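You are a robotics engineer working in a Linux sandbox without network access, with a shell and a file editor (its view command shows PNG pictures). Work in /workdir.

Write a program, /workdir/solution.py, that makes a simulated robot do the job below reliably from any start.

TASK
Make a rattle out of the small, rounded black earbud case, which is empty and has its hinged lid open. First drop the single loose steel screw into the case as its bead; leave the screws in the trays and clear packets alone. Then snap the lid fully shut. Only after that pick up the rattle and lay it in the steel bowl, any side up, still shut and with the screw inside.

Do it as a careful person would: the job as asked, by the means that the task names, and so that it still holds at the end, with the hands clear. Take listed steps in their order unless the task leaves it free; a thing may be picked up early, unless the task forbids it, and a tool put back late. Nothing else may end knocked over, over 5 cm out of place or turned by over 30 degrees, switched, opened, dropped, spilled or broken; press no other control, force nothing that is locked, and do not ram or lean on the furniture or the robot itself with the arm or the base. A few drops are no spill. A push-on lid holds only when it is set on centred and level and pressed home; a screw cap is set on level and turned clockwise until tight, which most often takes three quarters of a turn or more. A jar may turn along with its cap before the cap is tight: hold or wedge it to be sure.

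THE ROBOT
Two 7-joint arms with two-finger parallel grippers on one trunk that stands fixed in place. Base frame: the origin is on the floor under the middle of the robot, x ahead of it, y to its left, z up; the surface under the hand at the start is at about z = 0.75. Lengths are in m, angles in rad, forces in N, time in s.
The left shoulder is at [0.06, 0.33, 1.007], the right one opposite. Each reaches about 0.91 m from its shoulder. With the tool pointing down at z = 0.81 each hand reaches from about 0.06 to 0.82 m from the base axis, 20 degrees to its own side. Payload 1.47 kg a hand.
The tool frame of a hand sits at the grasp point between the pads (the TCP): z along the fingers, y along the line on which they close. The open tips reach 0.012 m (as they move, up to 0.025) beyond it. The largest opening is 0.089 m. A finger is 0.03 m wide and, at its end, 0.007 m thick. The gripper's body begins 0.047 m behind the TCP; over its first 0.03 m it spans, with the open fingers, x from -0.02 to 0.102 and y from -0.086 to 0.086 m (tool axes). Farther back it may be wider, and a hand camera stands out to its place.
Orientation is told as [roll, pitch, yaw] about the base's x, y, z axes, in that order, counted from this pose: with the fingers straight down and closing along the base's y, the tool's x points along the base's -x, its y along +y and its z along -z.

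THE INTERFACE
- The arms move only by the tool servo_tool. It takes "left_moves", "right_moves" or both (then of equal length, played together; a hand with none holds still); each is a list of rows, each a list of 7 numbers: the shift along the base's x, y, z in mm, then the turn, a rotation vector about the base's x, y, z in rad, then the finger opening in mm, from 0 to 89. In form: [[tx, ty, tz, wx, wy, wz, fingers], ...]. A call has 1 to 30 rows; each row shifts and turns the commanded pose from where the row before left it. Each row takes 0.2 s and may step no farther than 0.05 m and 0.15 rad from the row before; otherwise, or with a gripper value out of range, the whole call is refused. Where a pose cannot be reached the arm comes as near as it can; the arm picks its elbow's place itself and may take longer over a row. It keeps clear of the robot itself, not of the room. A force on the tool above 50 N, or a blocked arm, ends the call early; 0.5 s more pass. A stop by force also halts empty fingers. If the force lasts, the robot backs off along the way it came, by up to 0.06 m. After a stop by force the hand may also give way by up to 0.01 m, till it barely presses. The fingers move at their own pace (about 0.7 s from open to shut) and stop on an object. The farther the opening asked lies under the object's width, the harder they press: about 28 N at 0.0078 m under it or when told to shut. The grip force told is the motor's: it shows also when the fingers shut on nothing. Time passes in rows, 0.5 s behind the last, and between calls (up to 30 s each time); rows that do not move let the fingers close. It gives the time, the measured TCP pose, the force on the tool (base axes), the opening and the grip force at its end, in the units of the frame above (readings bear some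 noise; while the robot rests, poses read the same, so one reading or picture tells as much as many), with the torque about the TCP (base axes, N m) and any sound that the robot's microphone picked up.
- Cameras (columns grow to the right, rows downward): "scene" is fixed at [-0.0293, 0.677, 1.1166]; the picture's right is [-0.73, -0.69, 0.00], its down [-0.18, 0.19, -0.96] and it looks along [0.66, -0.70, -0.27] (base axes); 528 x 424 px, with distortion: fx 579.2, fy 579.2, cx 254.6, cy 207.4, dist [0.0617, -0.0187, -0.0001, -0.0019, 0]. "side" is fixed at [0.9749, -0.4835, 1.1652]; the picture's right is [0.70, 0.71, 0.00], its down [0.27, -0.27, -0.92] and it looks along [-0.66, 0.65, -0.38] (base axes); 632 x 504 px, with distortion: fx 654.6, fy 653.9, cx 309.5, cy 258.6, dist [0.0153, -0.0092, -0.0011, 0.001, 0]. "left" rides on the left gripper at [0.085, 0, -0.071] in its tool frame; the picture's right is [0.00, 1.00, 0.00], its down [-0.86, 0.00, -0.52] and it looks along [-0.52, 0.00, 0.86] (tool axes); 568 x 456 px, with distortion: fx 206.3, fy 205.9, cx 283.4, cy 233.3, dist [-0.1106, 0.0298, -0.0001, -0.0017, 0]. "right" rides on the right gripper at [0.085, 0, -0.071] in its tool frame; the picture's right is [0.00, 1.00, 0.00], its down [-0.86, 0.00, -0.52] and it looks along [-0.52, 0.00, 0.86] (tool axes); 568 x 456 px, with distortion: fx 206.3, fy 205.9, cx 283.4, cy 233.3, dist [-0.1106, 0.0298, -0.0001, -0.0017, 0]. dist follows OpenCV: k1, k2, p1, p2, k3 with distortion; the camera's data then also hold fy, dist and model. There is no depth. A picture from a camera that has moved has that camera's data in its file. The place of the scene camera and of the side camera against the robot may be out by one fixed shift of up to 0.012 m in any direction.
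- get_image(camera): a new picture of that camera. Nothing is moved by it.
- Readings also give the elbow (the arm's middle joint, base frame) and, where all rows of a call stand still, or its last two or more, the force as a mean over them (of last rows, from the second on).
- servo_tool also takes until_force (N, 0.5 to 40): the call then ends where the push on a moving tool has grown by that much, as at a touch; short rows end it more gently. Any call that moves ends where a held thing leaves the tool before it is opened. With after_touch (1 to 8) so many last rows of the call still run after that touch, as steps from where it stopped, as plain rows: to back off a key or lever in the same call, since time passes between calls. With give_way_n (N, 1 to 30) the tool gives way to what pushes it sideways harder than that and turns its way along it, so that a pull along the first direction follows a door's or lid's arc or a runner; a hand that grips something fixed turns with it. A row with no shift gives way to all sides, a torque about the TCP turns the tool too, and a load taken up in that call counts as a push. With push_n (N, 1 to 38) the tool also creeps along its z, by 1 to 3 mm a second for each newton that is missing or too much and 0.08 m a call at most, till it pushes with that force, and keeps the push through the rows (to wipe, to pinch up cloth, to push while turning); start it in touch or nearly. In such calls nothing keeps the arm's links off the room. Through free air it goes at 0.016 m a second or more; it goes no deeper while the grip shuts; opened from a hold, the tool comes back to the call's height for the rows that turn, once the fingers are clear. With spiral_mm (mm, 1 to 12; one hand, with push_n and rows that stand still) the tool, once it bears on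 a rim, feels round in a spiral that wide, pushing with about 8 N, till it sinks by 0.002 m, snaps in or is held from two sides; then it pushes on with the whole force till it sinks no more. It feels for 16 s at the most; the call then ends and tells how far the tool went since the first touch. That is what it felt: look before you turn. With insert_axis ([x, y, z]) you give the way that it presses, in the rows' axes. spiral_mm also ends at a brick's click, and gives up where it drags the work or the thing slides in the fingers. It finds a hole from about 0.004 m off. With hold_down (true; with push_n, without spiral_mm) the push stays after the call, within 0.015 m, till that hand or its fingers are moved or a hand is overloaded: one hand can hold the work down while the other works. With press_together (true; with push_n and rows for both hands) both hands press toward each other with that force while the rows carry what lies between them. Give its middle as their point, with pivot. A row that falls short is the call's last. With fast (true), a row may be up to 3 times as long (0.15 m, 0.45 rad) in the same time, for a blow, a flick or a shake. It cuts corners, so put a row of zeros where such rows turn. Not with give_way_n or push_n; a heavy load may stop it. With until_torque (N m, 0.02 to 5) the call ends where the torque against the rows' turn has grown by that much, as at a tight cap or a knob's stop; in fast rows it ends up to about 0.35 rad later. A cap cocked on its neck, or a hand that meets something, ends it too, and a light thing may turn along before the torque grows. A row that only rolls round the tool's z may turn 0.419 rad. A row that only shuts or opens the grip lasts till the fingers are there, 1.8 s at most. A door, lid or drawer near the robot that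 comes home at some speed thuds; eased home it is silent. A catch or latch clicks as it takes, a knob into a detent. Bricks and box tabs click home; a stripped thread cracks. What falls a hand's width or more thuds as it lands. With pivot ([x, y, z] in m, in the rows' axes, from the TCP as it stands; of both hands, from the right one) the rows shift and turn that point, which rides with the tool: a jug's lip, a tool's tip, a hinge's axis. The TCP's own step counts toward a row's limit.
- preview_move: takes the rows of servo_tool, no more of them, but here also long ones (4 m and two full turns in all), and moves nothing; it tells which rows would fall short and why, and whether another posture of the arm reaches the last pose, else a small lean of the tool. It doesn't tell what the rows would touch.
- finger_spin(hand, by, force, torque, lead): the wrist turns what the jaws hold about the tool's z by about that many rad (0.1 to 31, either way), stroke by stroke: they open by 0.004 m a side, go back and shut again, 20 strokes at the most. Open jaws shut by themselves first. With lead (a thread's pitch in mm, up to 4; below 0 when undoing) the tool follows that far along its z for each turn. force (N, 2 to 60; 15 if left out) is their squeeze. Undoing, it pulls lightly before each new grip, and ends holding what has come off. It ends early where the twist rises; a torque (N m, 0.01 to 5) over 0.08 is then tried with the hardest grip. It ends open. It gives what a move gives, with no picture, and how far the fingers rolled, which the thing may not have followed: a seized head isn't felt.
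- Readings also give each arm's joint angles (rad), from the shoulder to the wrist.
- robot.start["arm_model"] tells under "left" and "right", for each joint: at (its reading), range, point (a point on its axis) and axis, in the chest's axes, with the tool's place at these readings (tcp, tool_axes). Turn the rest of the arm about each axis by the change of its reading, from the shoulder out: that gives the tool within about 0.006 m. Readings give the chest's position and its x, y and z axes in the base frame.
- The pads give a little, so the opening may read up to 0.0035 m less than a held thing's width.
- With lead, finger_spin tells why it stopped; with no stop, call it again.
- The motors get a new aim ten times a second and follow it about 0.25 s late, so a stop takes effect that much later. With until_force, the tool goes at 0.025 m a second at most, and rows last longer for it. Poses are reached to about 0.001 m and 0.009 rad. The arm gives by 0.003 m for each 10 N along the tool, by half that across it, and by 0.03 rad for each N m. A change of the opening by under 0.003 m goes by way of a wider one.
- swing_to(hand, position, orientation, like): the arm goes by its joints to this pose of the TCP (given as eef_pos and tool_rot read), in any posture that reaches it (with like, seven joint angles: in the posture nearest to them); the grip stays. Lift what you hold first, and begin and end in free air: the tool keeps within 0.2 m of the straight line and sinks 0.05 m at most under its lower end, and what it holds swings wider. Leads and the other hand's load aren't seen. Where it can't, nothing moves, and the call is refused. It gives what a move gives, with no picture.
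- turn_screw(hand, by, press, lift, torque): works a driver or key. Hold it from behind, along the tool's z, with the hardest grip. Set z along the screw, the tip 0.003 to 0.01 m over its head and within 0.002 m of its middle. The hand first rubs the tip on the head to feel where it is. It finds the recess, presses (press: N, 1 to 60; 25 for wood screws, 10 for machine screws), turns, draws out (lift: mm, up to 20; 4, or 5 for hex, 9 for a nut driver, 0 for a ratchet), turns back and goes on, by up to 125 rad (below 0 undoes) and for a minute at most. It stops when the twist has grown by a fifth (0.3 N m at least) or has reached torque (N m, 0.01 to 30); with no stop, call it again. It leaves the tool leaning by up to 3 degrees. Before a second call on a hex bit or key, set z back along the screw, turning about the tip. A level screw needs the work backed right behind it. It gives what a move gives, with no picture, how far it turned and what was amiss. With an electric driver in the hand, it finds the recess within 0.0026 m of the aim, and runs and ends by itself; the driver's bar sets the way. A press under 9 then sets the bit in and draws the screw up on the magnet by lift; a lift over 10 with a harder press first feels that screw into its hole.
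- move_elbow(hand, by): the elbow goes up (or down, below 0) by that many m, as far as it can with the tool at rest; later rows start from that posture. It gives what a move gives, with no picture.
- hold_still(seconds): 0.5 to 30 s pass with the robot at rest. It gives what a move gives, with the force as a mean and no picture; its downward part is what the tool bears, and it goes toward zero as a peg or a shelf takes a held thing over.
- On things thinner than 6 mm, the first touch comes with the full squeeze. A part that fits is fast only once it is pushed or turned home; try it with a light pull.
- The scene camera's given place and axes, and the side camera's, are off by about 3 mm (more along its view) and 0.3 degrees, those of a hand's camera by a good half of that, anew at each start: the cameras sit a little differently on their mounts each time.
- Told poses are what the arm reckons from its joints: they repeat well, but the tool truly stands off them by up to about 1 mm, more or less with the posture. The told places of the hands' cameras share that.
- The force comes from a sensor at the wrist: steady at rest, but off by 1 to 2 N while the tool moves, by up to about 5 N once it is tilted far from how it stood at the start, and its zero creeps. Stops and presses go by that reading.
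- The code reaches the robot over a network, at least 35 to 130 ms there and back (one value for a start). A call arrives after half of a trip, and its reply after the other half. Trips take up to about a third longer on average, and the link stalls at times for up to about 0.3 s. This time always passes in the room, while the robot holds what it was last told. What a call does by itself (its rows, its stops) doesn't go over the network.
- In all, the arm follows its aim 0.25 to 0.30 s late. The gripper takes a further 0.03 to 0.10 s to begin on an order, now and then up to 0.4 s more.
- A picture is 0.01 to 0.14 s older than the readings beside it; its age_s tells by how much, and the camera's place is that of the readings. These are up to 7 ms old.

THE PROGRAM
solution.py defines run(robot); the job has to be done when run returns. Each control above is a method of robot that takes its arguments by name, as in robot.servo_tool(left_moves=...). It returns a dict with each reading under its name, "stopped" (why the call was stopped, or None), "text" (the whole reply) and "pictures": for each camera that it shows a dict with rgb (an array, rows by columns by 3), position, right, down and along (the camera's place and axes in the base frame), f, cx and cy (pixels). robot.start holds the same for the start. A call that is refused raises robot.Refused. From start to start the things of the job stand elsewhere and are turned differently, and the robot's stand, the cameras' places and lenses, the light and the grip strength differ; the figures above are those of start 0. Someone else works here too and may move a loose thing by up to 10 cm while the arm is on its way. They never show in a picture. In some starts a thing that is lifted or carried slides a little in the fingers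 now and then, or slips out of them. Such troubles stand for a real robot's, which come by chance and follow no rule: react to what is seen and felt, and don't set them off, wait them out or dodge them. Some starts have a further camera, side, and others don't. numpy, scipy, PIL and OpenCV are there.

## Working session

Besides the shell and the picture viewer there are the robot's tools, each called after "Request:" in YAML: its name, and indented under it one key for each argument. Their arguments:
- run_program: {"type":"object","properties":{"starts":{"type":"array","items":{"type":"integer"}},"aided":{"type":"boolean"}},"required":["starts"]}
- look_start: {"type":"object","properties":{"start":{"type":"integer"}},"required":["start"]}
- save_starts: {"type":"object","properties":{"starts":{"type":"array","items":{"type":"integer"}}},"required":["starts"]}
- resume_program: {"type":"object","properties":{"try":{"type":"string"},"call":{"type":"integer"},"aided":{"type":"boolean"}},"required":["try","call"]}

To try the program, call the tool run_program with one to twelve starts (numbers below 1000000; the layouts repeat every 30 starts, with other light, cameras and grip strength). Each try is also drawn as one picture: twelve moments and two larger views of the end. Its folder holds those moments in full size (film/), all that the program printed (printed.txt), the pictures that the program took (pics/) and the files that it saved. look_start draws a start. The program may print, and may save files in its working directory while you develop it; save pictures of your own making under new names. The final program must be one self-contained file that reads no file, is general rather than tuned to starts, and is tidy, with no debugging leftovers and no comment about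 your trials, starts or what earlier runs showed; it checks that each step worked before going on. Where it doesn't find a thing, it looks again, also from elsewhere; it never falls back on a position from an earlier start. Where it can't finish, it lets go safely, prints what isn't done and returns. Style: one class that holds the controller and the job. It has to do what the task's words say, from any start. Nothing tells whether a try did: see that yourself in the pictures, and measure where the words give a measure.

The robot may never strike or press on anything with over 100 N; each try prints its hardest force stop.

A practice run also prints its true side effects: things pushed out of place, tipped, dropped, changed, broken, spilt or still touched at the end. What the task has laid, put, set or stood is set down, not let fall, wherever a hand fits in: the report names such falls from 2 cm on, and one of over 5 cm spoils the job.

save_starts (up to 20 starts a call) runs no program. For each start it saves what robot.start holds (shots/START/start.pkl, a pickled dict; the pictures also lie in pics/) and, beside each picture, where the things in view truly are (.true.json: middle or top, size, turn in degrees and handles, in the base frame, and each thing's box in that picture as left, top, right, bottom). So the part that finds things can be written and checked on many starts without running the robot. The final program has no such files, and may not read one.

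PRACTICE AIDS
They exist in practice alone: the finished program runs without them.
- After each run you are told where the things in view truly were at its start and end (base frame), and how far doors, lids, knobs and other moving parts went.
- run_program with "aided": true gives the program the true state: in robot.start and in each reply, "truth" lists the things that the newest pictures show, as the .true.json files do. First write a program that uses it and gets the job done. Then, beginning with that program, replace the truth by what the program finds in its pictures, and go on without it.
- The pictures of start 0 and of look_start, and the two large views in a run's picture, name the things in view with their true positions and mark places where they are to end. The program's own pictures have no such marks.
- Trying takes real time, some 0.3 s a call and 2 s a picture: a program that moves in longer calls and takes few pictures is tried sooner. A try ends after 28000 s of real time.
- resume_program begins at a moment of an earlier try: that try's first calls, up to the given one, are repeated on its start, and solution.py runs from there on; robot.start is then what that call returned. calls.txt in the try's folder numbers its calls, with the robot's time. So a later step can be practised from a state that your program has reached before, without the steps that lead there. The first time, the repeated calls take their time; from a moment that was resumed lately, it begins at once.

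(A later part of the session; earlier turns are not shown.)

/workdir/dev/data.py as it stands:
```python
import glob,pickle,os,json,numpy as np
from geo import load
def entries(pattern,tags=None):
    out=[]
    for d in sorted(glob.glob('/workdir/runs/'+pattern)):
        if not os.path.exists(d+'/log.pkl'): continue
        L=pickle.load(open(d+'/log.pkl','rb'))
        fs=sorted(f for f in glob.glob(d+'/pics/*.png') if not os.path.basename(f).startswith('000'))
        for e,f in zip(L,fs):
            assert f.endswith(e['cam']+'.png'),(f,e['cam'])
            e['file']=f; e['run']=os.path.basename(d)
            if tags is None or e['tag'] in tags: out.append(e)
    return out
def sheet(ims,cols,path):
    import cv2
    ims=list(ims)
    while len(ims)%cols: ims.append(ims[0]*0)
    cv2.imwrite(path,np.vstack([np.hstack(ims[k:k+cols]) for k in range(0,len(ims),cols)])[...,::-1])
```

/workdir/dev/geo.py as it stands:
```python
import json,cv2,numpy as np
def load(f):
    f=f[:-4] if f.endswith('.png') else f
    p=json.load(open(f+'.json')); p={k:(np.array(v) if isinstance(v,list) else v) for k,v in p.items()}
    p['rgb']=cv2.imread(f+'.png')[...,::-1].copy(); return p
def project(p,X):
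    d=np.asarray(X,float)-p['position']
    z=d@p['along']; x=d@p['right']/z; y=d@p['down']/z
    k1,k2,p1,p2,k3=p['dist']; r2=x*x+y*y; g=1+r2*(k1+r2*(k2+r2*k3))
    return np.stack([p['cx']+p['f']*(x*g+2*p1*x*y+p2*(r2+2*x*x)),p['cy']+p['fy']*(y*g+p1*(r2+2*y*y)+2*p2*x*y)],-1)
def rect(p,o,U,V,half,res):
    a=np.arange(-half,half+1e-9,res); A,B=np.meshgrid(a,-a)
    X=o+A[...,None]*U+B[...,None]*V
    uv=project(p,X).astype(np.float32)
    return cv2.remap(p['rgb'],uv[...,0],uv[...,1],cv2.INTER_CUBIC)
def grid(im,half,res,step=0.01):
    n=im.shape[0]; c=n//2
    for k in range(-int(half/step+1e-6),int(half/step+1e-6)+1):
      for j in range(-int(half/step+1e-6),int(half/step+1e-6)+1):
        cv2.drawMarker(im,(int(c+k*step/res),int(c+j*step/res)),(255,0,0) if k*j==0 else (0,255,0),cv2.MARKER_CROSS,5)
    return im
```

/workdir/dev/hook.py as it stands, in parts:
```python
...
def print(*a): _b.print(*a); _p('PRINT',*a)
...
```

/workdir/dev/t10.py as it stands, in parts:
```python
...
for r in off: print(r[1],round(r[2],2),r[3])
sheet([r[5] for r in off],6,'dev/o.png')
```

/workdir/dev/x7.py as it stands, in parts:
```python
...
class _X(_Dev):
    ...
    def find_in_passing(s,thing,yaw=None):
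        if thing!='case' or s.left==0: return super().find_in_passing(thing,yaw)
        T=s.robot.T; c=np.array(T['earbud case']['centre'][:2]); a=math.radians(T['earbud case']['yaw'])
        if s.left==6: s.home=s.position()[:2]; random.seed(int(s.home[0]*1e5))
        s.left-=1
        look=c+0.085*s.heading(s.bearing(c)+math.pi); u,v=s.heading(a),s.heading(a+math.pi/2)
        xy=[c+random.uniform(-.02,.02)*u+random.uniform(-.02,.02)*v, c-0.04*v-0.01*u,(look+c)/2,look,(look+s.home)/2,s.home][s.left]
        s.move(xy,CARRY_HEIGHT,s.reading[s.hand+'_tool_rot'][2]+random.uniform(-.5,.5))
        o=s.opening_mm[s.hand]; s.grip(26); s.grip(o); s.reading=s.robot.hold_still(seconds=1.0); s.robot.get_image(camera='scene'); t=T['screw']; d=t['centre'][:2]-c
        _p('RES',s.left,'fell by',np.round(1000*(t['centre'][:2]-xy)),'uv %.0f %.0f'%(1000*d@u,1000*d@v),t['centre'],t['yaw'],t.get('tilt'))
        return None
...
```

Request:
run_program:
  starts: [0,13,22,7]
  aided: true

```text
start 0: the program ran to its end; ended at 583 s after 429 calls; force stops 0; side effects: none; picture: runs/017_start0/film.png
truly, at the start (base frame, m): screw middle [0.532, 0.034, 0.752], turned 43.0 degrees; earbud case middle [0.599, -0.117, 0.76], turned -42.0 degrees; earbud case lid middle [0.62, -0.094, 0.789], turned to 100.0 degrees (shut 0.0, open 100.0); steel bowl middle [0.59, 0.33, 0.773], turned 149.0 degrees; blanking plate middle [0.654, 0.024, 0.768], turned 180.0 degrees; black phone middle [0.699, -0.149, 0.759], turned -71.0 degrees
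truly, at the end (base frame, m): screw middle [0.516, -0.151, 0.752], turned -38.0 degrees; earbud case middle [0.643, -0.238, 0.76], turned -70.0 degrees; earbud case lid middle [0.666, -0.229, 0.79], turned to 82.4 degrees (shut 0.0, open 100.0); steel bowl middle [0.59, 0.33, 0.773], turned 149.0 degrees; jute sacking middle [0.727, -0.35, 0.761], its own corners [[0.524, -0.115, 0.753], [0.619, -0.647, 0.752], [0.949, -0.587, 0.754], [0.846, -0.077, 0.754]], 70% lying open; clear wrapper middle [0.734, 0.425, 0.754], its own corners [[0.763, 0.368, 0.752], [0.78, 0.467, 0.752], [0.71, 0.483, 0.755], [0.685, 0.386, 0.752]], 98% lying open
truly, parts that move: earbud case lid turns from 0 (shut) to 100 (open) degrees: 100 at the start, 70.5 to 100 on the way, 82.4 at the end; piano switch rocker turns from 0 (shut) to 10 (open) degrees: 0 at the start, 0 to 0 on the way, 0 at the end
The screw slipped out of the fingers.
The screw slipped out of the fingers.
The screw slipped out of the fingers.
The screw did not come up with the fingers.
The screw did not come up with the fingers.
The screw did not come up with the fingers.
The screw did not come up with the fingers.
The screw did not come up with the fingers.
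The screw did not come up with the fingers.
The screw did not come up with the fingers.
The screw did not come up with the fingers.
The screw did not come up with the fingers.
The screw did not come up with the fingers.
The screw did not come up with the fingers.
The screw did not come up with the fingers.
The screw did not come up with the fingers.
The screw did not come up with the fingers.
The screw did not come up with the fingers.
The screw did not come up with the fingers.
The screw did not come up with the fingers.
The screw did not come up with the fingers.
The screw did not come up with the fingers.
The screw did not come up with the fingers.
The screw did not come up with the fingers.
The screw did not come up with the fingers.
The screw did not come up with the fingers.
The screw did not come up with the fingers.
The screw did not come up with the fingers.
The screw did not come up with the fingers.
The screw did not come up with the fingers.
The screw did not come up with the fingers.
The screw did not come up with the fingers.
The screw did not come up with the fingers.
The screw did not come up with the fingers.
The screw did not come up with the fingers.
The screw did not come up with the fingers.
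The screw did not come up with the fingers.
The screw did not come up with the fingers.
The screw did not come up with the fingers.
The screw did not come up with the fingers.
Stopped: too many steps had to be repeated.
Not done: the screw is not in the case; the lid is not shut; the rattle is not in the bowl.

start 13: the program ran to its end; ended at 471 s after 360 calls; force stops 0; side effects: none; picture: runs/017_start13/film.png
truly, at the start (base frame, m): screw middle [0.331, -0.21, 0.752], turned 168.0 degrees; earbud case middle [0.499, -0.166, 0.76], turned -42.0 degrees; earbud case lid middle [0.52, -0.144, 0.789], turned to 100.0 degrees (shut 0.0, open 100.0); steel bowl middle [0.402, 0.052, 0.773], turned 106.0 degrees; jute sacking middle [0.624, -0.394, 0.76], its own corners [[0.422, -0.165, 0.753], [0.519, -0.696, 0.752], [0.849, -0.636, 0.754], [0.746, -0.126, 0.754]], 70% lying open; black phone middle [0.599, -0.199, 0.759], turned -71.0 degrees; blanking plate middle [0.554, -0.026, 0.768], turned 180.0 degrees; blanking plate middle [0.618, -0.015, 0.782], turned -97.0 degrees; blanking plate middle [0.603, -0.023, 0.766], turned 37.0 degrees; blanking plate middle [0.606, -0.05, 0.765], turned -180.0 degrees; small oil bottle middle [0.703, -0.153, 0.765], turned 111.0 degrees; green bottle cap middle [0.591, -0.088, 0.762], turned -90.0 degrees; blanking plate middle [0.642, -0.011, 0.764], turned -96.0 degrees; fennel sachet middle [0.605, -0.089, 0.754], its own corners [[0.564, -0.054, 0.754], [0.564, -0.124, 0.754], [0.645, -0.124, 0.754], [0.645, -0.054, 0.754]], 100% lying open; oil bottle cap middle [0.724, -0.145, 0.766], turned 111.0 degrees; blanking plate middle [0.676, -0.039, 0.774], turned 152.0 degrees
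truly, at the end (base frame, m): screw middle [0.451, -0.171, 0.754], turned -12.0 degrees; earbud case middle [0.506, -0.163, 0.76], turned -45.0 degrees; earbud case lid middle [0.528, -0.142, 0.789], turned to 99.7 degrees (shut 0.0, open 100.0); steel bowl middle [0.402, 0.052, 0.773], turned 106.0 degrees; jute sacking middle [0.623, -0.393, 0.76], its own corners [[0.421, -0.144, 0.753], [0.519, -0.696, 0.752], [0.849, -0.636, 0.754], [0.746, -0.126, 0.754]], 71% lying open; green card scrap middle [0.61, 0.484, 0.753], its own corners [[0.581, 0.5, 0.753], [0.616, 0.452, 0.753], [0.639, 0.468, 0.752], [0.604, 0.516, 0.754]], 100% lying open; clear wrapper middle [0.634, 0.375, 0.754], its own corners [[0.663, 0.318, 0.752], [0.68, 0.417, 0.752], [0.61, 0.433, 0.755], [0.585, 0.337, 0.752]], 98% lying open; black phone middle [0.6, -0.199, 0.759], turned -71.0 degrees; clear wrapper middle [0.698, 0.561, 0.755], its own corners [[0.652, 0.536, 0.752], [0.726, 0.518, 0.764], [0.745, 0.582, 0.752], [0.667, 0.605, 0.754]], 95% lying open
truly, parts that move: earbud case lid turns from 0 (shut) to 100 (open) degrees: 100 at the start, 99.7 to 100 on the way, 99.7 at the end; piano switch rocker turns from 0 (shut) to 10 (open) degrees: 0 at the start, 0 to 0 on the way, 0 at the end
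The screw slipped out of the fingers.
The screw slipped out of the fingers.
The screw did not come up with the fingers.
The screw did not come up with the fingers.
The screw did not come up with the fingers.
The screw slipped out of the fingers.
The screw did not come up with the fingers.
The screw did not come up with the fingers.
The screw did not come up with the fingers.
The screw did not come up with the fingers.
The screw did not come up with the fingers.
The screw did not come up with the fingers.
The screw did not come up with the fingers.
The screw did not come up with the fingers.
The screw did not come up with the fingers.
The screw did not come up with the fingers.
The screw did not come up with the fingers.
The screw did not come up with the fingers.
The screw did not come up with the fingers.
The screw did not come up with the fingers.
The screw did not come up with the fingers.
The screw did not come up with the fingers.
The screw did not come up with the fingers.
The screw did not come up with the fingers.
The screw did not come up with the fingers.
The screw did not come up with the fingers.
The screw did not come up with the fingers.
The screw slipped out of the fingers.
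The screw did not come up with the fingers.
The screw did not come up with the fingers.
Stopped: dev end.
Not done: the lid is not shut; the rattle is not in the bowl.

start 22: the program ran to its end; ended at 338 s after 254 calls; force stops 0; side effects: none; picture: runs/017_start22/film.png
truly, at the start (base frame, m): screw middle [0.561, 0.021, 0.752], turned 179.0 degrees; earbud case middle [0.599, -0.117, 0.76], turned -42.0 degrees; earbud case lid middle [0.62, -0.094, 0.789], turned to 100.0 degrees (shut 0.0, open 100.0); steel bowl middle [0.479, 0.311, 0.773], turned 64.0 degrees; black phone middle [0.699, -0.149, 0.759], turned -71.0 degrees; blanking plate middle [0.654, 0.024, 0.768], turned 180.0 degrees; jute sacking middle [0.724, -0.344, 0.76], its own corners [[0.522, -0.115, 0.753], [0.619, -0.646, 0.752], [0.949, -0.586, 0.754], [0.846, -0.077, 0.754]], 70% lying open; green bottle cap middle [0.691, -0.038, 0.762], turned -90.0 degrees; blanking plate middle [0.718, 0.035, 0.782], turned -97.0 degrees; blanking plate middle [0.703, 0.027, 0.766], turned 37.0 degrees; fennel sachet middle [0.705, -0.039, 0.754], its own corners [[0.664, -0.004, 0.754], [0.664, -0.074, 0.754], [0.745, -0.074, 0.754], [0.745, -0.004, 0.754]], 100% lying open; blanking plate middle [0.706, 0.0, 0.765], turned -180.0 degrees; blanking plate middle [0.742, 0.039, 0.764], turned -97.0 degrees
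truly, at the end (base frame, m): screw middle [0.563, -0.135, 0.754], turned 153.0 degrees; earbud case middle [0.606, -0.165, 0.766], turned 15.0 degrees; earbud case lid middle [0.592, -0.142, 0.795], turned to 87.2 degrees (shut 0.0, open 100.0); steel bowl middle [0.479, 0.311, 0.773], turned 64.0 degrees; jute sacking middle [0.723, -0.344, 0.76], its own corners [[0.52, -0.111, 0.753], [0.619, -0.646, 0.752], [0.949, -0.586, 0.754], [0.842, -0.074, 0.754]], 70% lying open; clear wrapper middle [0.734, 0.425, 0.754], its own corners [[0.763, 0.368, 0.752], [0.78, 0.467, 0.752], [0.71, 0.483, 0.755], [0.685, 0.386, 0.752]], 98% lying open
truly, parts that move: earbud case lid turns from 0 (shut) to 100 (open) degrees: 100 at the start, 73.9 to 100 on the way, 87.2 at the end; piano switch rocker turns from 0 (shut) to 10 (open) degrees: 0 at the start, 0 to 0 on the way, 0 at the end
The screw slipped out of the fingers.
The screw slipped out of the fingers.
The screw slipped out of the fingers.
The screw slipped out of the fingers.
The screw slipped out of the fingers.
The screw did not come up with the fingers.
The screw did not come up with the fingers.
The screw did not come up with the fingers.
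The screw did not come up with the fingers.
The screw did not come up with the fingers.
The screw did not come up with the fingers.
The screw slipped out of the fingers.
The screw did not come up with the fingers.
The screw did not come up with the fingers.
The screw did not come up with the fingers.
The screw did not come up with the fingers.
The screw did not come up with the fingers.
The screw did not come up with the fingers.
The screw did not come up with the fingers.
Stopped: dev end.
Not done: the lid is not shut; the rattle is not in the bowl.

start 7: the program ran to its end; ended at 260 s after 175 calls; force stops 0; side effects: none; picture: runs/017_start7/film.png
truly, at the start (base frame, m): screw middle [0.465, 0.048, 0.752], turned 177.0 degrees; earbud case middle [0.499, -0.117, 0.76], turned -42.0 degrees; earbud case lid middle [0.52, -0.094, 0.789], turned to 100.0 degrees (shut 0.0, open 100.0); steel bowl middle [0.501, 0.288, 0.773], turned 126.0 degrees; blanking plate middle [0.554, 0.024, 0.768], turned 180.0 degrees; black phone middle [0.599, -0.149, 0.759], turned -71.0 degrees; green bottle cap middle [0.591, -0.038, 0.762], turned -90.0 degrees; blanking plate middle [0.618, 0.035, 0.782], turned -97.0 degrees; blanking plate middle [0.603, 0.027, 0.766], turned 37.0 degrees; fennel sachet middle [0.605, -0.039, 0.754], its own corners [[0.564, -0.004, 0.754], [0.564, -0.074, 0.754], [0.645, -0.074, 0.754], [0.645, -0.004, 0.754]], 100% lying open; blanking plate middle [0.606, 0.0, 0.765], turned -180.0 degrees; jute sacking middle [0.624, -0.344, 0.76], its own corners [[0.422, -0.115, 0.753], [0.519, -0.646, 0.752], [0.849, -0.586, 0.754], [0.746, -0.077, 0.754]], 70% lying open; blanking plate middle [0.642, 0.039, 0.764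], turned -97.0 degrees; small oil bottle middle [0.703, -0.104, 0.765], turned 111.0 degrees; blanking plate middle [0.676, 0.011, 0.774], turned 152.0 degrees; socket insert middle [0.671, 0.022, 0.76], turned 7.0 degrees
truly, at the end (base frame, m): screw middle [0.472, -0.134, 0.755], turned 142.0 degrees; earbud case middle [0.501, -0.115, 0.76], turned -43.0 degrees; earbud case lid middle [0.523, -0.093, 0.789], turned to 100.0 degrees (shut 0.0, open 100.0); steel bowl middle [0.501, 0.288, 0.773], turned 126.0 degrees; jute sacking middle [0.624, -0.344, 0.76], its own corners [[0.424, -0.111, 0.753], [0.519, -0.646, 0.752], [0.849, -0.586, 0.754], [0.746, -0.077, 0.754]], 70% lying open; clear wrapper middle [0.634, 0.425, 0.754], its own corners [[0.663, 0.368, 0.752], [0.68, 0.467, 0.752], [0.61, 0.483, 0.755], [0.585, 0.386, 0.752]], 98% lying open; green card scrap middle [0.61, 0.534, 0.753], its own corners [[0.581, 0.55, 0.753], [0.616, 0.501, 0.753], [0.639, 0.518, 0.752], [0.604, 0.566, 0.754]], 100% lying open; black phone middle [0.599, -0.149, 0.759], turned -71.0 degrees
truly, parts that move: earbud case lid turns from 0 (shut) to 100 (open) degrees: 100 at the start, 100 to 100 on the way, 100 at the end; piano switch rocker turns from 0 (shut) to 10 (open) degrees: 0 at the start, 0 to 0 on the way, 0 at the end; piano switch rocker turns from 0 (shut) to 10 (open) degrees: 0 at the start, 0 to 0 on the way, 0 at the end; piano switch rocker turns from 0 (shut) to 10 (open) degrees: 0 at the start, 0 to 0 on the way, 0 at the end; piano switch rocker turns from 0 (shut) to 10 (open) degrees: 0 at the start, 0 to 0 on the way, 0 at the end
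The screw slipped out of the fingers.
The screw slipped out of the fingers.
The screw slipped out of the fingers.
The screw slipped out of the fingers.
The screw slipped out of the fingers.
Stopped: the screw was not found.
Not done: the screw is not in the case; the lid is not shut; the rattle is not in the bowl.
```

```bash
cd /workdir && for d in runs/017*; do echo $d; grep -E "^RES|^PRINT [SN]|PRINT The screw did|SIGHT screw|ONCASE n" $d/log.txt | cut -c1-130 | head -40; done
```

```text
runs/017_start0
   SIGHT screw [0.5315 0.034 ] 40 score 25.31  ERR [-0.5  0. ] -3
RES 5 fell by [-28. -44.] uv -142 15 [0.503, -0.011, 0.752] -127.0 175
   SIGHT screw [ 0.5035 -0.0093] 50 score 24.13  ERR [0.5 1.7] -3
   SIGHT screw [ 0.5025 -0.0108] 50 score 25.93  ERR [-0.5  0.2] -3
RES 4 fell by [46. 30.] uv -80 49 [0.572, -0.027, 0.752] -32.0 60
   SIGHT screw None [ 0.525 -0.058] [0.572, -0.027, 0.752]
   SIGHT screw [ 0.5712 -0.026 ] 150 score 21.55  ERR [-0.8  1. ] 2
RES 3 fell by [-1. -2.] uv -37 -78 [0.519, -0.15, 0.754] -28.0 90
   SIGHT screw None [ 0.521 -0.148] [0.519, -0.15, 0.754]
   SIGHT screw None [ 0.519 -0.149] [0.519, -0.15, 0.754]
   SIGHT screw None [ 0.604 -0.067] [0.519, -0.15, 0.754]
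   SIGHT screw None [ 0.521 -0.151] [0.519, -0.15, 0.754]
   SIGHT screw None [ 0.717 -0.178] [0.519, -0.15, 0.754]
   SIGHT screw [ 0.6105 -0.129 ] 50 score 5.04  ERR [91.5 21. ] 78
   SIGHT screw [ 0.6105 -0.1285] 50 score 6.21  ERR [91.5 21.5] 78
PRINT The screw did not come up with the fingers.
   SIGHT screw [ 0.6135 -0.126 ] 50 score 6.08  ERR [94.5 24. ] 78
PRINT The screw did not come up with the fingers.
   SIGHT screw [ 0.616  -0.1295] 45 score 6.21  ERR [97.  20.5] 73
PRINT The screw did not come up with the fingers.
   SIGHT screw [ 0.618 -0.132] 45 score 6.46  ERR [99. 18.] 73
PRINT The screw did not come up with the fingers.
   ONCASE namespace(xy=array([ 0.62574126, -0.15134497]), turn=7.365255489486984, ground=0.767, inside=False) [0.519, -0.15, 0.754
PRINT The screw did not come up with the fingers.
   ONCASE namespace(xy=array([ 0.628345  , -0.15340531]), turn=7.253621991631195, ground=0.767, inside=False) [0.516, -0.151, 0.75
PRINT The screw did not come up with the fingers.
   ONCASE namespace(xy=array([ 0.61455026, -0.09789677]), turn=6.787834430093272, ground=0.767, inside=False) [0.516, -0.151, 0.75
PRINT The screw did not come up with the fingers.
   ONCASE namespace(xy=array([ 0.61249319, -0.09949186]), turn=6.735185564599441, ground=0.767, inside=False) [0.516, -0.151, 0.75
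PRINT The screw did not come up with the fingers.
   ONCASE namespace(xy=array([ 0.61620604, -0.16466017]), turn=6.8768594568723795, ground=0.767, inside=False) [0.516, -0.151, 0.7
PRINT The screw did not come up with the fingers.
   ONCASE namespace(xy=array([ 0.61824682, -0.16700462]), turn=6.969210498865213, ground=0.767, inside=False) [0.516, -0.151, 0.75
PRINT The screw did not come up with the fingers.
   ONCASE namespace(xy=array([ 0.61841721, -0.16919127]), turn=6.990649762236654, ground=0.767, inside=False) [0.516, -0.151, 0.75
PRINT The screw did not come up with the fingers.
   ONCASE namespace(xy=array([ 0.61898122, -0.17023648]), turn=6.997251546047801, ground=0.767, inside=False) [0.516, -0.151, 0.75
PRINT The screw did not come up with the fingers.
   ONCASE namespace(xy=array([ 0.61938101, -0.169554  ]), turn=6.961989933102183, ground=0.767, inside=False) [0.516, -0.151, 0.75
PRINT The screw did not come up with the fingers.
runs/017_start13
   SIGHT screw [ 0.332 -0.21 ] 170 score 12.94  ERR [1. 0.] 2
RES 5 fell by [20.  4.] uv -83 -129 [0.351, -0.206, 0.752] 136.0 175
   SIGHT screw [ 0.3517 -0.206 ] 135 score 25.83  ERR [0.7 0. ] -1
   SIGHT screw [ 0.3517 -0.2065] 135 score 25.19  ERR [ 0.7 -0.5] -1
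RES 4 fell by [ 49. -13.] uv -22 -87 [0.424, -0.216, 0.754] -21.0 22
   SIGHT screw None [ 0.375 -0.203] [0.424, -0.216, 0.754]
   SIGHT screw [ 0.4251 -0.2158] 160 score 7.84  ERR [1.1 0.2] 1
PRINT The screw did not come up with the fingers.
   SIGHT screw [ 0.4221 -0.2173] 160 score 8.87  ERR [0.1 0.7] 1
PRINT The screw did not come up with the fingers.
   SIGHT screw [ 0.4186 -0.2188] 150 score 10.79  ERR [0.6 0.2] 0
PRINT The screw did not come up with the fingers.
   SIGHT screw [ 0.4151 -0.2238] 125 score 13.82  ERR [0.1 0.2] 1
RES 3 fell by [-8.  1.] uv -43 -82 [0.412, -0.193, 0.752] -45.0 175
   SIGHT screw [ 0.4132 -0.1933] 135 score 8.87  ERR [ 1.2 -0.3] 0
PRINT The screw did not come up with the fingers.
   SIGHT screw [ 0.4107 -0.1923] 135 score 10.93  ERR [ 0.7 -0.3] 2
PRINT The screw did not come up with the fingers.
   SIGHT screw [ 0.4087 -0.1918] 135 score 10.69  ERR [0.7 0.2] 2
PRINT The screw did not come up with the fingers.
   SIGHT screw [ 0.4072 -0.1908] 135 score 10.83  ERR [0.2 0.2] 3
PRINT The screw did not come up with the fingers.
   SIGHT screw [ 0.4062 -0.1903] 135 score 11.18  ERR [ 1.2 -0.3] 3
PRINT The screw did not come up with the fingers.
   SIGHT screw [ 0.4057 -0.1903] 135 score 11.20  ERR [ 0.7 -0.3] 3
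PRINT The screw did not come up with the fingers.
   SIGHT screw [ 0.4052 -0.1903] 135 score 10.72  ERR [ 0.2 -0.3] 2
PRINT The screw did not come up with the fingers.
   SIGHT screw [ 0.4047 -0.1898] 130 score 11.08  ERR [0.7 0.2] -2
PRINT The screw did not come up with the fingers.
   SIGHT screw [ 0.4037 -0.1898] 130 score 12.48  ERR [0.7 0.2] 0
PRINT The screw did not come up with the fingers.
   SIGHT screw [ 0.4027 -0.1893] 130 score 13.01  ERR [ 0.7 -0.3] 0
PRINT The screw did not come up with the fingers.
   SIGHT screw [ 0.4022 -0.1888] 130 score 12.44  ERR [1.2 0.2] 1
PRINT The screw did not come up with the fingers.
   SIGHT screw [ 0.4012 -0.1888] 130 score 13.23  ERR [0.2 0.2] 1
PRINT The screw did not come up with the fingers.
   SIGHT screw [ 0.4002 -0.1883] 130 score 13.79  ERR [ 1.2 -0.3] 1
PRINT The screw did not come up with the fingers.
runs/017_start22
   SIGHT screw [0.5615 0.0205] 0 score 16.15  ERR [ 0.5 -0.5] 1
RES 5 fell by [15. -3.] uv -106 85 [0.577, 0.017, 0.752] 167.0 5
   SIGHT screw [0.5774 0.0176] 170 score 19.51  ERR [0.4 0.6] 3
   SIGHT screw [0.5764 0.0171] 165 score 17.29  ERR [-0.6  0.1] -2
RES 4 fell by [17. -4.] uv -63 9 [0.558, -0.068, 0.752] 160.0 5
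   SIGHT screw [ 0.5583 -0.0681] 160 score 19.79  ERR [ 0.3 -0.1] 0
   SIGHT screw [ 0.5578 -0.0676] 160 score 16.89  ERR [-0.2  0.4] 0
RES 3 fell by [ 5. -7.] uv -30 -78 [0.525, -0.155, 0.755] 140.0 23
   SIGHT screw [ 0.524  -0.1544] 140 score 9.31  ERR [-1.   0.6] 0
RES 2 fell by [-5. -3.] uv -21 -44 [0.554, -0.136, 0.754] 143.0 61
   SIGHT screw [ 0.5542 -0.1367] 145 score 5.86  ERR [ 0.2 -0.7] 2
RES 1 fell by [3. 2.] uv -10 -36 [0.567, -0.136, 0.754] 147.0 15
   SIGHT screw [ 0.5672 -0.1359] 145 score 5.78  ERR [0.2 0.1] -2
PRINT The screw did not come up with the fingers.
   ONCASE namespace(xy=array([ 0.6133053 , -0.13528625]), turn=7.081773925042295, ground=0.767, inside=False) [0.566, -0.135, 0.75
PRINT The screw did not come up with the fingers.
   ONCASE namespace(xy=array([ 0.61691057, -0.10912614]), turn=5.548791051864943, ground=0.767, inside=False) [0.566, -0.135, 0.75
PRINT The screw did not come up with the fingers.
   ONCASE namespace(xy=array([ 0.60879819, -0.15149272]), turn=7.025739089501319, ground=0.767, inside=False) [0.566, -0.135, 0.75
PRINT The screw did not come up with the fingers.
   ONCASE namespace(xy=array([ 0.61082015, -0.15320245]), turn=7.040162202617835, ground=0.767, inside=False) [0.566, -0.135, 0.75
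PRINT The screw did not come up with the fingers.
   ONCASE namespace(xy=array([ 0.61203026, -0.15352754]), turn=7.015396056988666, ground=0.767, inside=False) [0.565, -0.134, 0.75
PRINT The screw did not come up with the fingers.
   ONCASE namespace(xy=array([ 0.59321754, -0.10147783]), turn=6.7109833048803615, ground=0.767, inside=False) [0.566, -0.134, 0.7
RES 0 fell by [-21.  10.] uv -8 -30 [0.563, -0.135, 0.754] 153.0 5
   ONCASE namespace(xy=array([ 0.60229779, -0.12726916]), turn=6.389276899648976, ground=0.767, inside=False) [0.563, -0.135, 0.75
PRINT The screw did not come up with the fingers.
   ONCASE namespace(xy=array([ 0.59903974, -0.18512231]), turn=6.525284761411179, ground=0.767, inside=False) [0.563, -0.135, 0.75
PRINT The screw did not come up with the fingers.
   ONCASE namespace(xy=array([ 0.60127873, -0.18988554]), turn=6.467608129089935, ground=0.767, inside=False) [0.563, -0.136, 0.75
PRINT The screw did not come up with the fingers.
   ONCASE namespace(xy=array([ 0.60491556, -0.19655446]), turn=6.569680661769258, ground=0.767, inside=False) [0.563, -0.135, 0.75
PRINT The screw did not come up with the fingers.
   ONCASE namespace(xy=array([ 0.60702735, -0.20195954]), turn=6.562913543952629, ground=0.767, inside=False) [0.563, -0.135, 0.75
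PRINT The screw did not come up with the fingers.
   ONCASE namespace(xy=array([ 0.60997774, -0.20962303]), turn=6.5374165980388375, ground=0.767, inside=False) [0.563, -0.135, 0.7
PRINT The screw did not come up with the fingers.
   ONCASE namespace(xy=array([ 0.61391353, -0.21417808]), turn=6.580728026612791, ground=0.767, inside=False) [0.563, -0.135, 0.75
PRINT The screw did not come up with the fingers.
runs/017_start7
   SIGHT screw [0.4655 0.0475] 175 score 14.83  ERR [ 0.5 -0.5] -2
RES 5 fell by [24. -9.] uv -110 109 [0.49, 0.038, 0.752] 61.0 120
   SIGHT screw [0.4904 0.0387] 60 score 28.68  ERR [0.4 0.7] -1
   SIGHT screw [0.4904 0.0377] 60 score 25.46  ERR [ 0.4 -0.3] -1
RES 4 fell by [-11. -27.] uv -73 -17 [0.433, -0.081, 0.752] 78.0 60
   SIGHT screw [ 0.4329 -0.08  ] 80 score 16.77  ERR [-0.1  1. ] 2
   SIGHT screw [ 0.4329 -0.081 ] 80 score 23.78  ERR [-0.1  0. ] 2
RES 3 fell by [-13.  -7.] uv -37 -92 [0.41, -0.161, 0.752] 116.0 120
   SIGHT screw [ 0.4094 -0.1608] 115 score 17.48  ERR [-0.6  0.2] -1
   SIGHT screw [ 0.4094 -0.1613] 115 score 16.53  ERR [-0.6 -0.3] -1
RES 2 fell by [ 0. -3.] uv -13 -42 [0.462, -0.138, 0.754] 133.0 176
   SIGHT screw [ 0.462 -0.138] 135 score 7.44  ERR [0. 0.] 2
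RES 1 fell by [6. 3.] uv -8 -34 [0.472, -0.134, 0.755] 142.0 82
   SIGHT screw None [ 0.466 -0.137] [0.472, -0.134, 0.755]
   SIGHT screw None [ 0.471 -0.134] [0.472, -0.134, 0.755]
   SIGHT screw None [ 0.674 -0.156] [0.472, -0.134, 0.755]
   SIGHT screw None [ 0.488 -0.099] [0.472, -0.134, 0.755]
   SIGHT screw [ 0.475  -0.1345] 140 score 6.18  ERR [ 3.  -0.5] -2
   SIGHT screw None [ 0.475 -0.134] [0.472, -0.134, 0.755]
   SIGHT screw [ 0.4745 -0.134 ] 140 score 6.41  ERR [2.5 0. ] -2
   SIGHT screw None [ 0.475 -0.134] [0.472, -0.134, 0.755]
   SIGHT screw [ 0.474 -0.134] 140 score 6.30  ERR [2. 0.] -2
   SIGHT screw None [ 0.474 -0.134] [0.472, -0.134, 0.755]
   SIGHT screw [ 0.4745 -0.134 ] 140 score 6.52  ERR [2.5 0. ] -2
   SIGHT screw None [ 0.475 -0.134] [0.472, -0.134, 0.755]
   SIGHT screw None [ 0.507 -0.04 ] [0.472, -0.134, 0.755]
   SIGHT screw None [ 0.731 -0.107] [0.472, -0.134, 0.755]
PRINT Stopped: the screw was not found.
PRINT Not done: the screw is not in the case; the lid is not shut; the rattle is not in the bowl.
```

```bash
cd /workdir; sed 's/ J \[[^]]*\]//' runs/017_start13/log.txt | grep -E "touch_down|pick_screw>grip|pick_screw>rise|^RES" | cut -c1-150 | sed -n '9,30p;88,110p'; grep -l "left the tool" runs/00[1-9]*/*.txt | head; grep -h -B3 "left the tool" runs/00[1-7]*/log.txt | cut -c1-150 | head -30
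```

```text
59 89.0 r load_screw>pick_screw>touch_down>move [0.4252, -0.2152, 0.7773] [0.007, 0.0, -1.922] F [-0.2, -0.5, 0.7] gap 0.0273 ['stopped in row 15 (rig
61 90.8 r load_screw>pick_screw>grip [0.4253, -0.2162, 0.7775] [0.002, 0.002, -1.922] F [0.7, -0.1, 2.3] gap 0.0156 
62 92.8 r load_screw>pick_screw>rise>move [0.4248, -0.2168, 0.8531] [-0.005, 0.0, -1.921] F [-0.4, -0.3, -0.4] gap 0.0151 
69 103.4 r load_screw>pick_screw>touch_down>move [0.4217, -0.2172, 0.7776] [0.005, -0.004, -1.927] F [0.4, -0.6, 0.9] gap 0.0273 ['stopped in row 15 (
71 105.4 r load_screw>pick_screw>grip [0.424, -0.2175, 0.7775] [-0.001, 0.007, -1.918] F [0.9, -0.1, 3.7] gap 0.0151 
72 106.5 r load_screw>pick_screw>rise>move [0.4228, -0.2176, 0.7884] [-0.003, 0.002, -1.925] F [-0.3, 0.3, 0.1] gap 0.0148 ['stopped in row 3 (right h
73 107.5 r load_screw>pick_screw>rise>move [0.4226, -0.218, 0.8538] [0.007, -0.002, -1.925] F [-0.4, -0.2, -0.2] gap 0.0148 
80 117.7 r load_screw>pick_screw>touch_down>move [0.418, -0.2178, 0.7775] [0.005, 0.0, -2.1] F [0.1, -0.4, 1.2] gap 0.0273 ['stopped in row 15 (right 
82 119.5 r load_screw>pick_screw>grip [0.4201, -0.2192, 0.7774] [0.004, 0.002, -2.103] F [1.1, -1.4, 3.5] gap 0.0151 
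83 121.3 r load_screw>pick_screw>rise>move [0.4186, -0.2199, 0.8531] [-0.009, -0.004, -2.102] F [-0.3, 0.0, -0.5] gap 0.0148 
90 130.7 r load_screw>pick_screw>touch_down>move [0.4152, -0.2234, 0.7772] [0.005, 0.002, -2.531] F [-0.1, -0.3, 1.0] gap 0.0268 ['stopped in row 15 (
92 132.5 r load_screw>pick_screw>grip [0.4156, -0.2238, 0.7771] [-0.004, 0.01, -2.531] F [0.2, 0.0, 3.7] gap 0.0169 
93 134.3 r load_screw>pick_screw>rise>move [0.4144, -0.2247, 0.8536] [0.002, -0.007, -2.531] F [-0.3, -0.3, -0.5] gap 0.0172 
RES 3 fell by [-8.  1.] uv -43 -82 [0.412, -0.193, 0.752] -45.0 175
105 148.8 r load_screw>pick_screw>touch_down>move [0.4139, -0.1922, 0.7776] [-0.002, 0.003, -2.355] F [-0.2, -0.2, 0.8] gap 0.0268 ['stopped in row 15
107 150.6 r load_screw>pick_screw>grip [0.4123, -0.1939, 0.7776] [0.004, 0.0, -2.354] F [-0.9, -0.8, 4.3] gap 0.0148 
108 152.4 r load_screw>pick_screw>rise>move [0.4121, -0.1935, 0.8528] [-0.002, 0.005, -2.353] F [-0.3, -0.4, -0.1] gap 0.0148 
115 161.6 r load_screw>pick_screw>touch_down>move [0.4114, -0.1921, 0.7773] [0.003, 0.005, -2.36] F [-0.2, -0.2, 1.2] gap 0.0265 ['stopped in row 15 (
117 163.4 r load_screw>pick_screw>grip [0.4115, -0.1921, 0.7773] [0.004, 0.0, -2.362] F [0.3, -1.3, 4.5] gap 0.0148 
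118 165.2 r load_screw>pick_screw>rise>move [0.4098, -0.1927, 0.8528] [-0.003, -0.004, -2.361] F [-0.1, -0.4, -0.5] gap 0.0143 
125 174.6 r load_screw>pick_screw>touch_down>move [0.4089, -0.1916, 0.7774] [-0.002, 0.004, -2.36] F [0.0, -0.4, 1.1] gap 0.0268 ['stopped in row 15 (
127 176.4 r load_screw>pick_screw>grip [0.4095, -0.192, 0.7772] [0.0, 0.0, -2.358] F [0.7, -1.8, 4.5] gap 0.0151 
311 414.7 r load_screw>pick_screw>rise>move [0.394, -0.1867, 0.7874] [-0.002, -0.002, -2.44] F [-0.6, -0.9, -0.9] gap 0.0148 ['stopped in row 3 (right
312 415.7 r load_screw>pick_screw>rise>move [0.3936, -0.1869, 0.8543] [-0.002, -0.002, -2.44] F [-0.2, -0.9, -1.1] gap 0.0148 
319 424.9 r load_screw>pick_screw>touch_down>move [0.393, -0.1859, 0.7748] [0.005, 0.0, -2.44] F [-0.8, -0.8, 0.7] gap 0.0268 ['stopped in row 16 (rig
321 426.9 r load_screw>pick_screw>grip [0.3921, -0.1856, 0.7746] [0.0, -0.002, -2.443] F [-1.1, -1.7, 5.0] gap 0.0179 
322 428.7 r load_screw>pick_screw>rise>move [0.3918, -0.1852, 0.8535] [0.002, -0.002, -2.443] F [-0.3, -0.7, -0.7] gap 0.0179 
RES 2 fell by [-11.   6.] uv -29 -43 [0.451, -0.17, 0.754] -12.0 176
340 446.6 r load_screw>pick_screw>touch_down>move [0.4835, -0.1431, 0.7926] [0.002, 0.007, -2.358] F [-0.2, -0.2, 0.5] gap 0.0203 ['stopped in row 10 
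341 447.7 r load_screw>pick_screw>touch_down>move [0.4834, -0.1434, 0.7926] [0.0, 0.009, -2.358] F [0.1, 0.2, 0.7] gap 0.0203 ['stopped in row 2 (righ
343 449.7 r load_screw>pick_screw>grip [0.4845, -0.1431, 0.7916] [-0.003, -0.005, -2.358] F [-0.4, -0.7, 2.9] gap 0.0 
344 450.7 r load_screw>pick_screw>rise>move [0.4837, -0.1432, 0.8024] [-0.003, -0.003, -2.358] F [-0.5, -0.8, -0.3] gap 0.0 ['stopped in row 3 (right 
345 451.9 r load_screw>pick_screw>rise>move [0.4841, -0.1435, 0.8541] [-0.003, -0.005, -2.358] F [-0.5, -0.3, -0.4] gap 0.0 
350 459.6 r load_screw>pick_screw>touch_down>move [0.5174, -0.1831, 0.7917] [-0.002, 0.003, -2.278] F [-0.8, -0.7, 0.4] gap 0.02 ['stopped in row 15 (
352 461.6 r load_screw>pick_screw>grip [0.5164, -0.1825, 0.7905] [0.0, -0.002, -2.276] F [-1.1, 0.3, 2.6] gap 0.0 
353 462.6 r load_screw>pick_screw>rise>move [0.5176, -0.1832, 0.8029] [0.004, 0.0, -2.278] F [-1.4, -0.9, 0.7] gap 0.0 ['stopped in row 3 (right hand)
354 463.6 r load_screw>pick_screw>rise>move [0.5147, -0.1819, 0.8537] [0.002, -0.004, -2.276] F [-0.7, -0.8, -0.5] gap 0.0 
runs/006_start11/log.txt
runs/006_start4/log.txt
runs/006_start8/log.txt
runs/008_start18/log.txt
runs/009_start18/log.txt
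17 r 19.8 [0.4054, 0.1527, 0.7752] err [ 0.4  0.7 10.2] [0.002, -0.002, -0.384] F [0.1, -0.3, 0.5] gap 0.0196 0.7 ["stopped in row 5 (right hand): the
screw_low 19 20.7   T screw [0.405, 0.152, 0.752] 158.0 5 case [0.549, -0.117, 0.76] -42.0 2 lid 100.0 bowl [0.506, 0.234, 0.773]
20 r 21.7 [0.4061, 0.1524, 0.7792] err None [0.007, -0.002, -0.384] F [0.1, -0.1, 5.7] gap 0.0 21.3 []
21 r 22.9 [0.4053, 0.1521, 0.7868] err [  0.3   0.1 -13.2] [0.005, -0.002, -0.382] F [-0.1, 0.3, 1.5] gap 0.0 21.8 ['stopped in row 3 (right hand): th
--
22 r 27.3 [0.4418, 0.0011, 0.8505] err [-0.2  0.1  0.5] [0.002, 0.004, -2.178] F [0.0, -0.1, 0.1] gap 0.006 27.4 []
screw_held 23 27.3   T screw [0.442, 0.001, 0.827] -124.0 5 case [0.549, -0.117, 0.76] -42.0 2 lid 100.0 bowl [0.431, 0.157, 0.773]
case_c 25 29.8   T screw [0.583, -0.196, 0.826] -64.0 26 case [0.549, -0.117, 0.76] -42.0 2 lid 100.0 bowl [0.431, 0.157, 0.773]
26 r 32.6 [0.541, -0.1101, 0.8496] err [ 0.  -0.3 -0.4] [0.0, 0.002, -2.301] F [0.2, 0.0, 0.0] gap 0.0 22.4 ['heard: thud', 'stopped in row 8 (right h
--
34 r 39.8 [0.5491, -0.1043, 0.7954] err [ 6.1  1.7 30.4] [0.015, 0.015, -1.885] F [-0.8, 0.0, 3.6] gap 0.0204 0.2 ["stopped in row 2 (right hand): the
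screw_low 36 40.6   T screw [0.527, -0.112, 0.766] -111.0 20 case [0.539, -0.118, 0.764] -39.0 16 lid 100.0 bowl [0.431, 0.157, 0.773]
37 r 42.3 [0.5439, -0.1073, 0.7967] err None [0.017, 0.015, -1.887] F [-0.2, -1.3, 6.1] gap 0.0 21.7 []
39 r 44.2 [0.5437, -0.1065, 0.8146] err [  0.7  -0.5 -35.4] [0.016, 0.018, -1.885] F [0.2, 0.1, 1.0] gap 0.0 22.7 ['stopped in row 3 (right hand): the
--
20 r 23.7 [0.4177, -0.0418, 0.7757] err None [-0.002, -0.007, -0.003] F [0.1, -0.3, 0.0] gap 0.0061 27.0 []
22 r 26.1 [0.4178, -0.0414, 0.85] err [-0.2  0.6  0. ] [0.0, 0.0, -0.003] F [0.0, -0.1, 0.0] gap 0.0061 26.7 []
screw_held 23 26.1   T screw [0.418, -0.042, 0.827] 180.0 5 case [0.499, -0.167, 0.76] -42.0 2 lid 100.0 bowl [0.453, 0.189, 0.773]
24 r 27.1 [0.4244, -0.0529, 0.8504] err [-104.2  193.8    0.4] [-0.002, -0.002, -0.064] F [1.2, -0.6, 0.3] gap 0.0 22.7 ['stopped in row 2 (right hand
--
34 r 36.7 [0.4172, -0.0412, 0.7754] err [-1.8  1.8 10.4] [-0.002, 0.0, -0.152] F [0.1, -0.2, 0.3] gap 0.0201 0.1 ["stopped in row 5 (right hand): the 
screw_low 36 37.5   T screw [0.419, -0.043, 0.752] -75.0 5 case [0.499, -0.167, 0.76] -42.0 2 lid 100.0 bowl [0.453, 0.189, 0.773]
37 r 38.5 [0.4178, -0.0438, 0.7745] err None [-0.005, 0.002, -0.15] F [-4.3, -5.0, 13.3] gap 0.0 22.6 []
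38 r 39.3 [0.4188, -0.0436, 0.7754] err [ -0.2  -0.6 -24.6] [-0.002, 0.0, -0.152] F [0.4, -0.2, 0.2] gap 0.0 23.3 ['stopped in row 1 (right hand): the
```

```bash
cd /workdir && cat > dev/v4.py <<'EOF'
import sys,time; sys.path.insert(0,'dev'); sys.path.insert(0,'.')
from data import *; from geo import *; import math
ims=[]; seen=set()
for e in entries('017*'):
    c=e['T'].get('screw')
    if e['cam']=='scene' or not c or 'passing' in e['tag']: continue
    p=load(e['file']); d=np.linalg.norm(p['position'][:2]-c['centre'][:2])
    key=(e['run'],round(c['centre'][0]*100),round(c['centre'][1]*100))
    if d>0.015 or key in seen or c['centre'][1]>-0.12: continue
    seen.add(key)
    im=rect(p,np.array(c['centre']),np.array([0,-1.,0]),np.array([1.,0,0]),0.04,0.0004); im=np.ascontiguousarray(im)
    cv2.putText(im,'%s n%d'%(e['run'][4:],e['n']),(2,14),0,0.5,(255,255,0),1); ims.append(im)
print(len(ims)); sheet(ims[:18],6,'dev/o.png')
EOF
python dev/v4.py
```

```text
15
```

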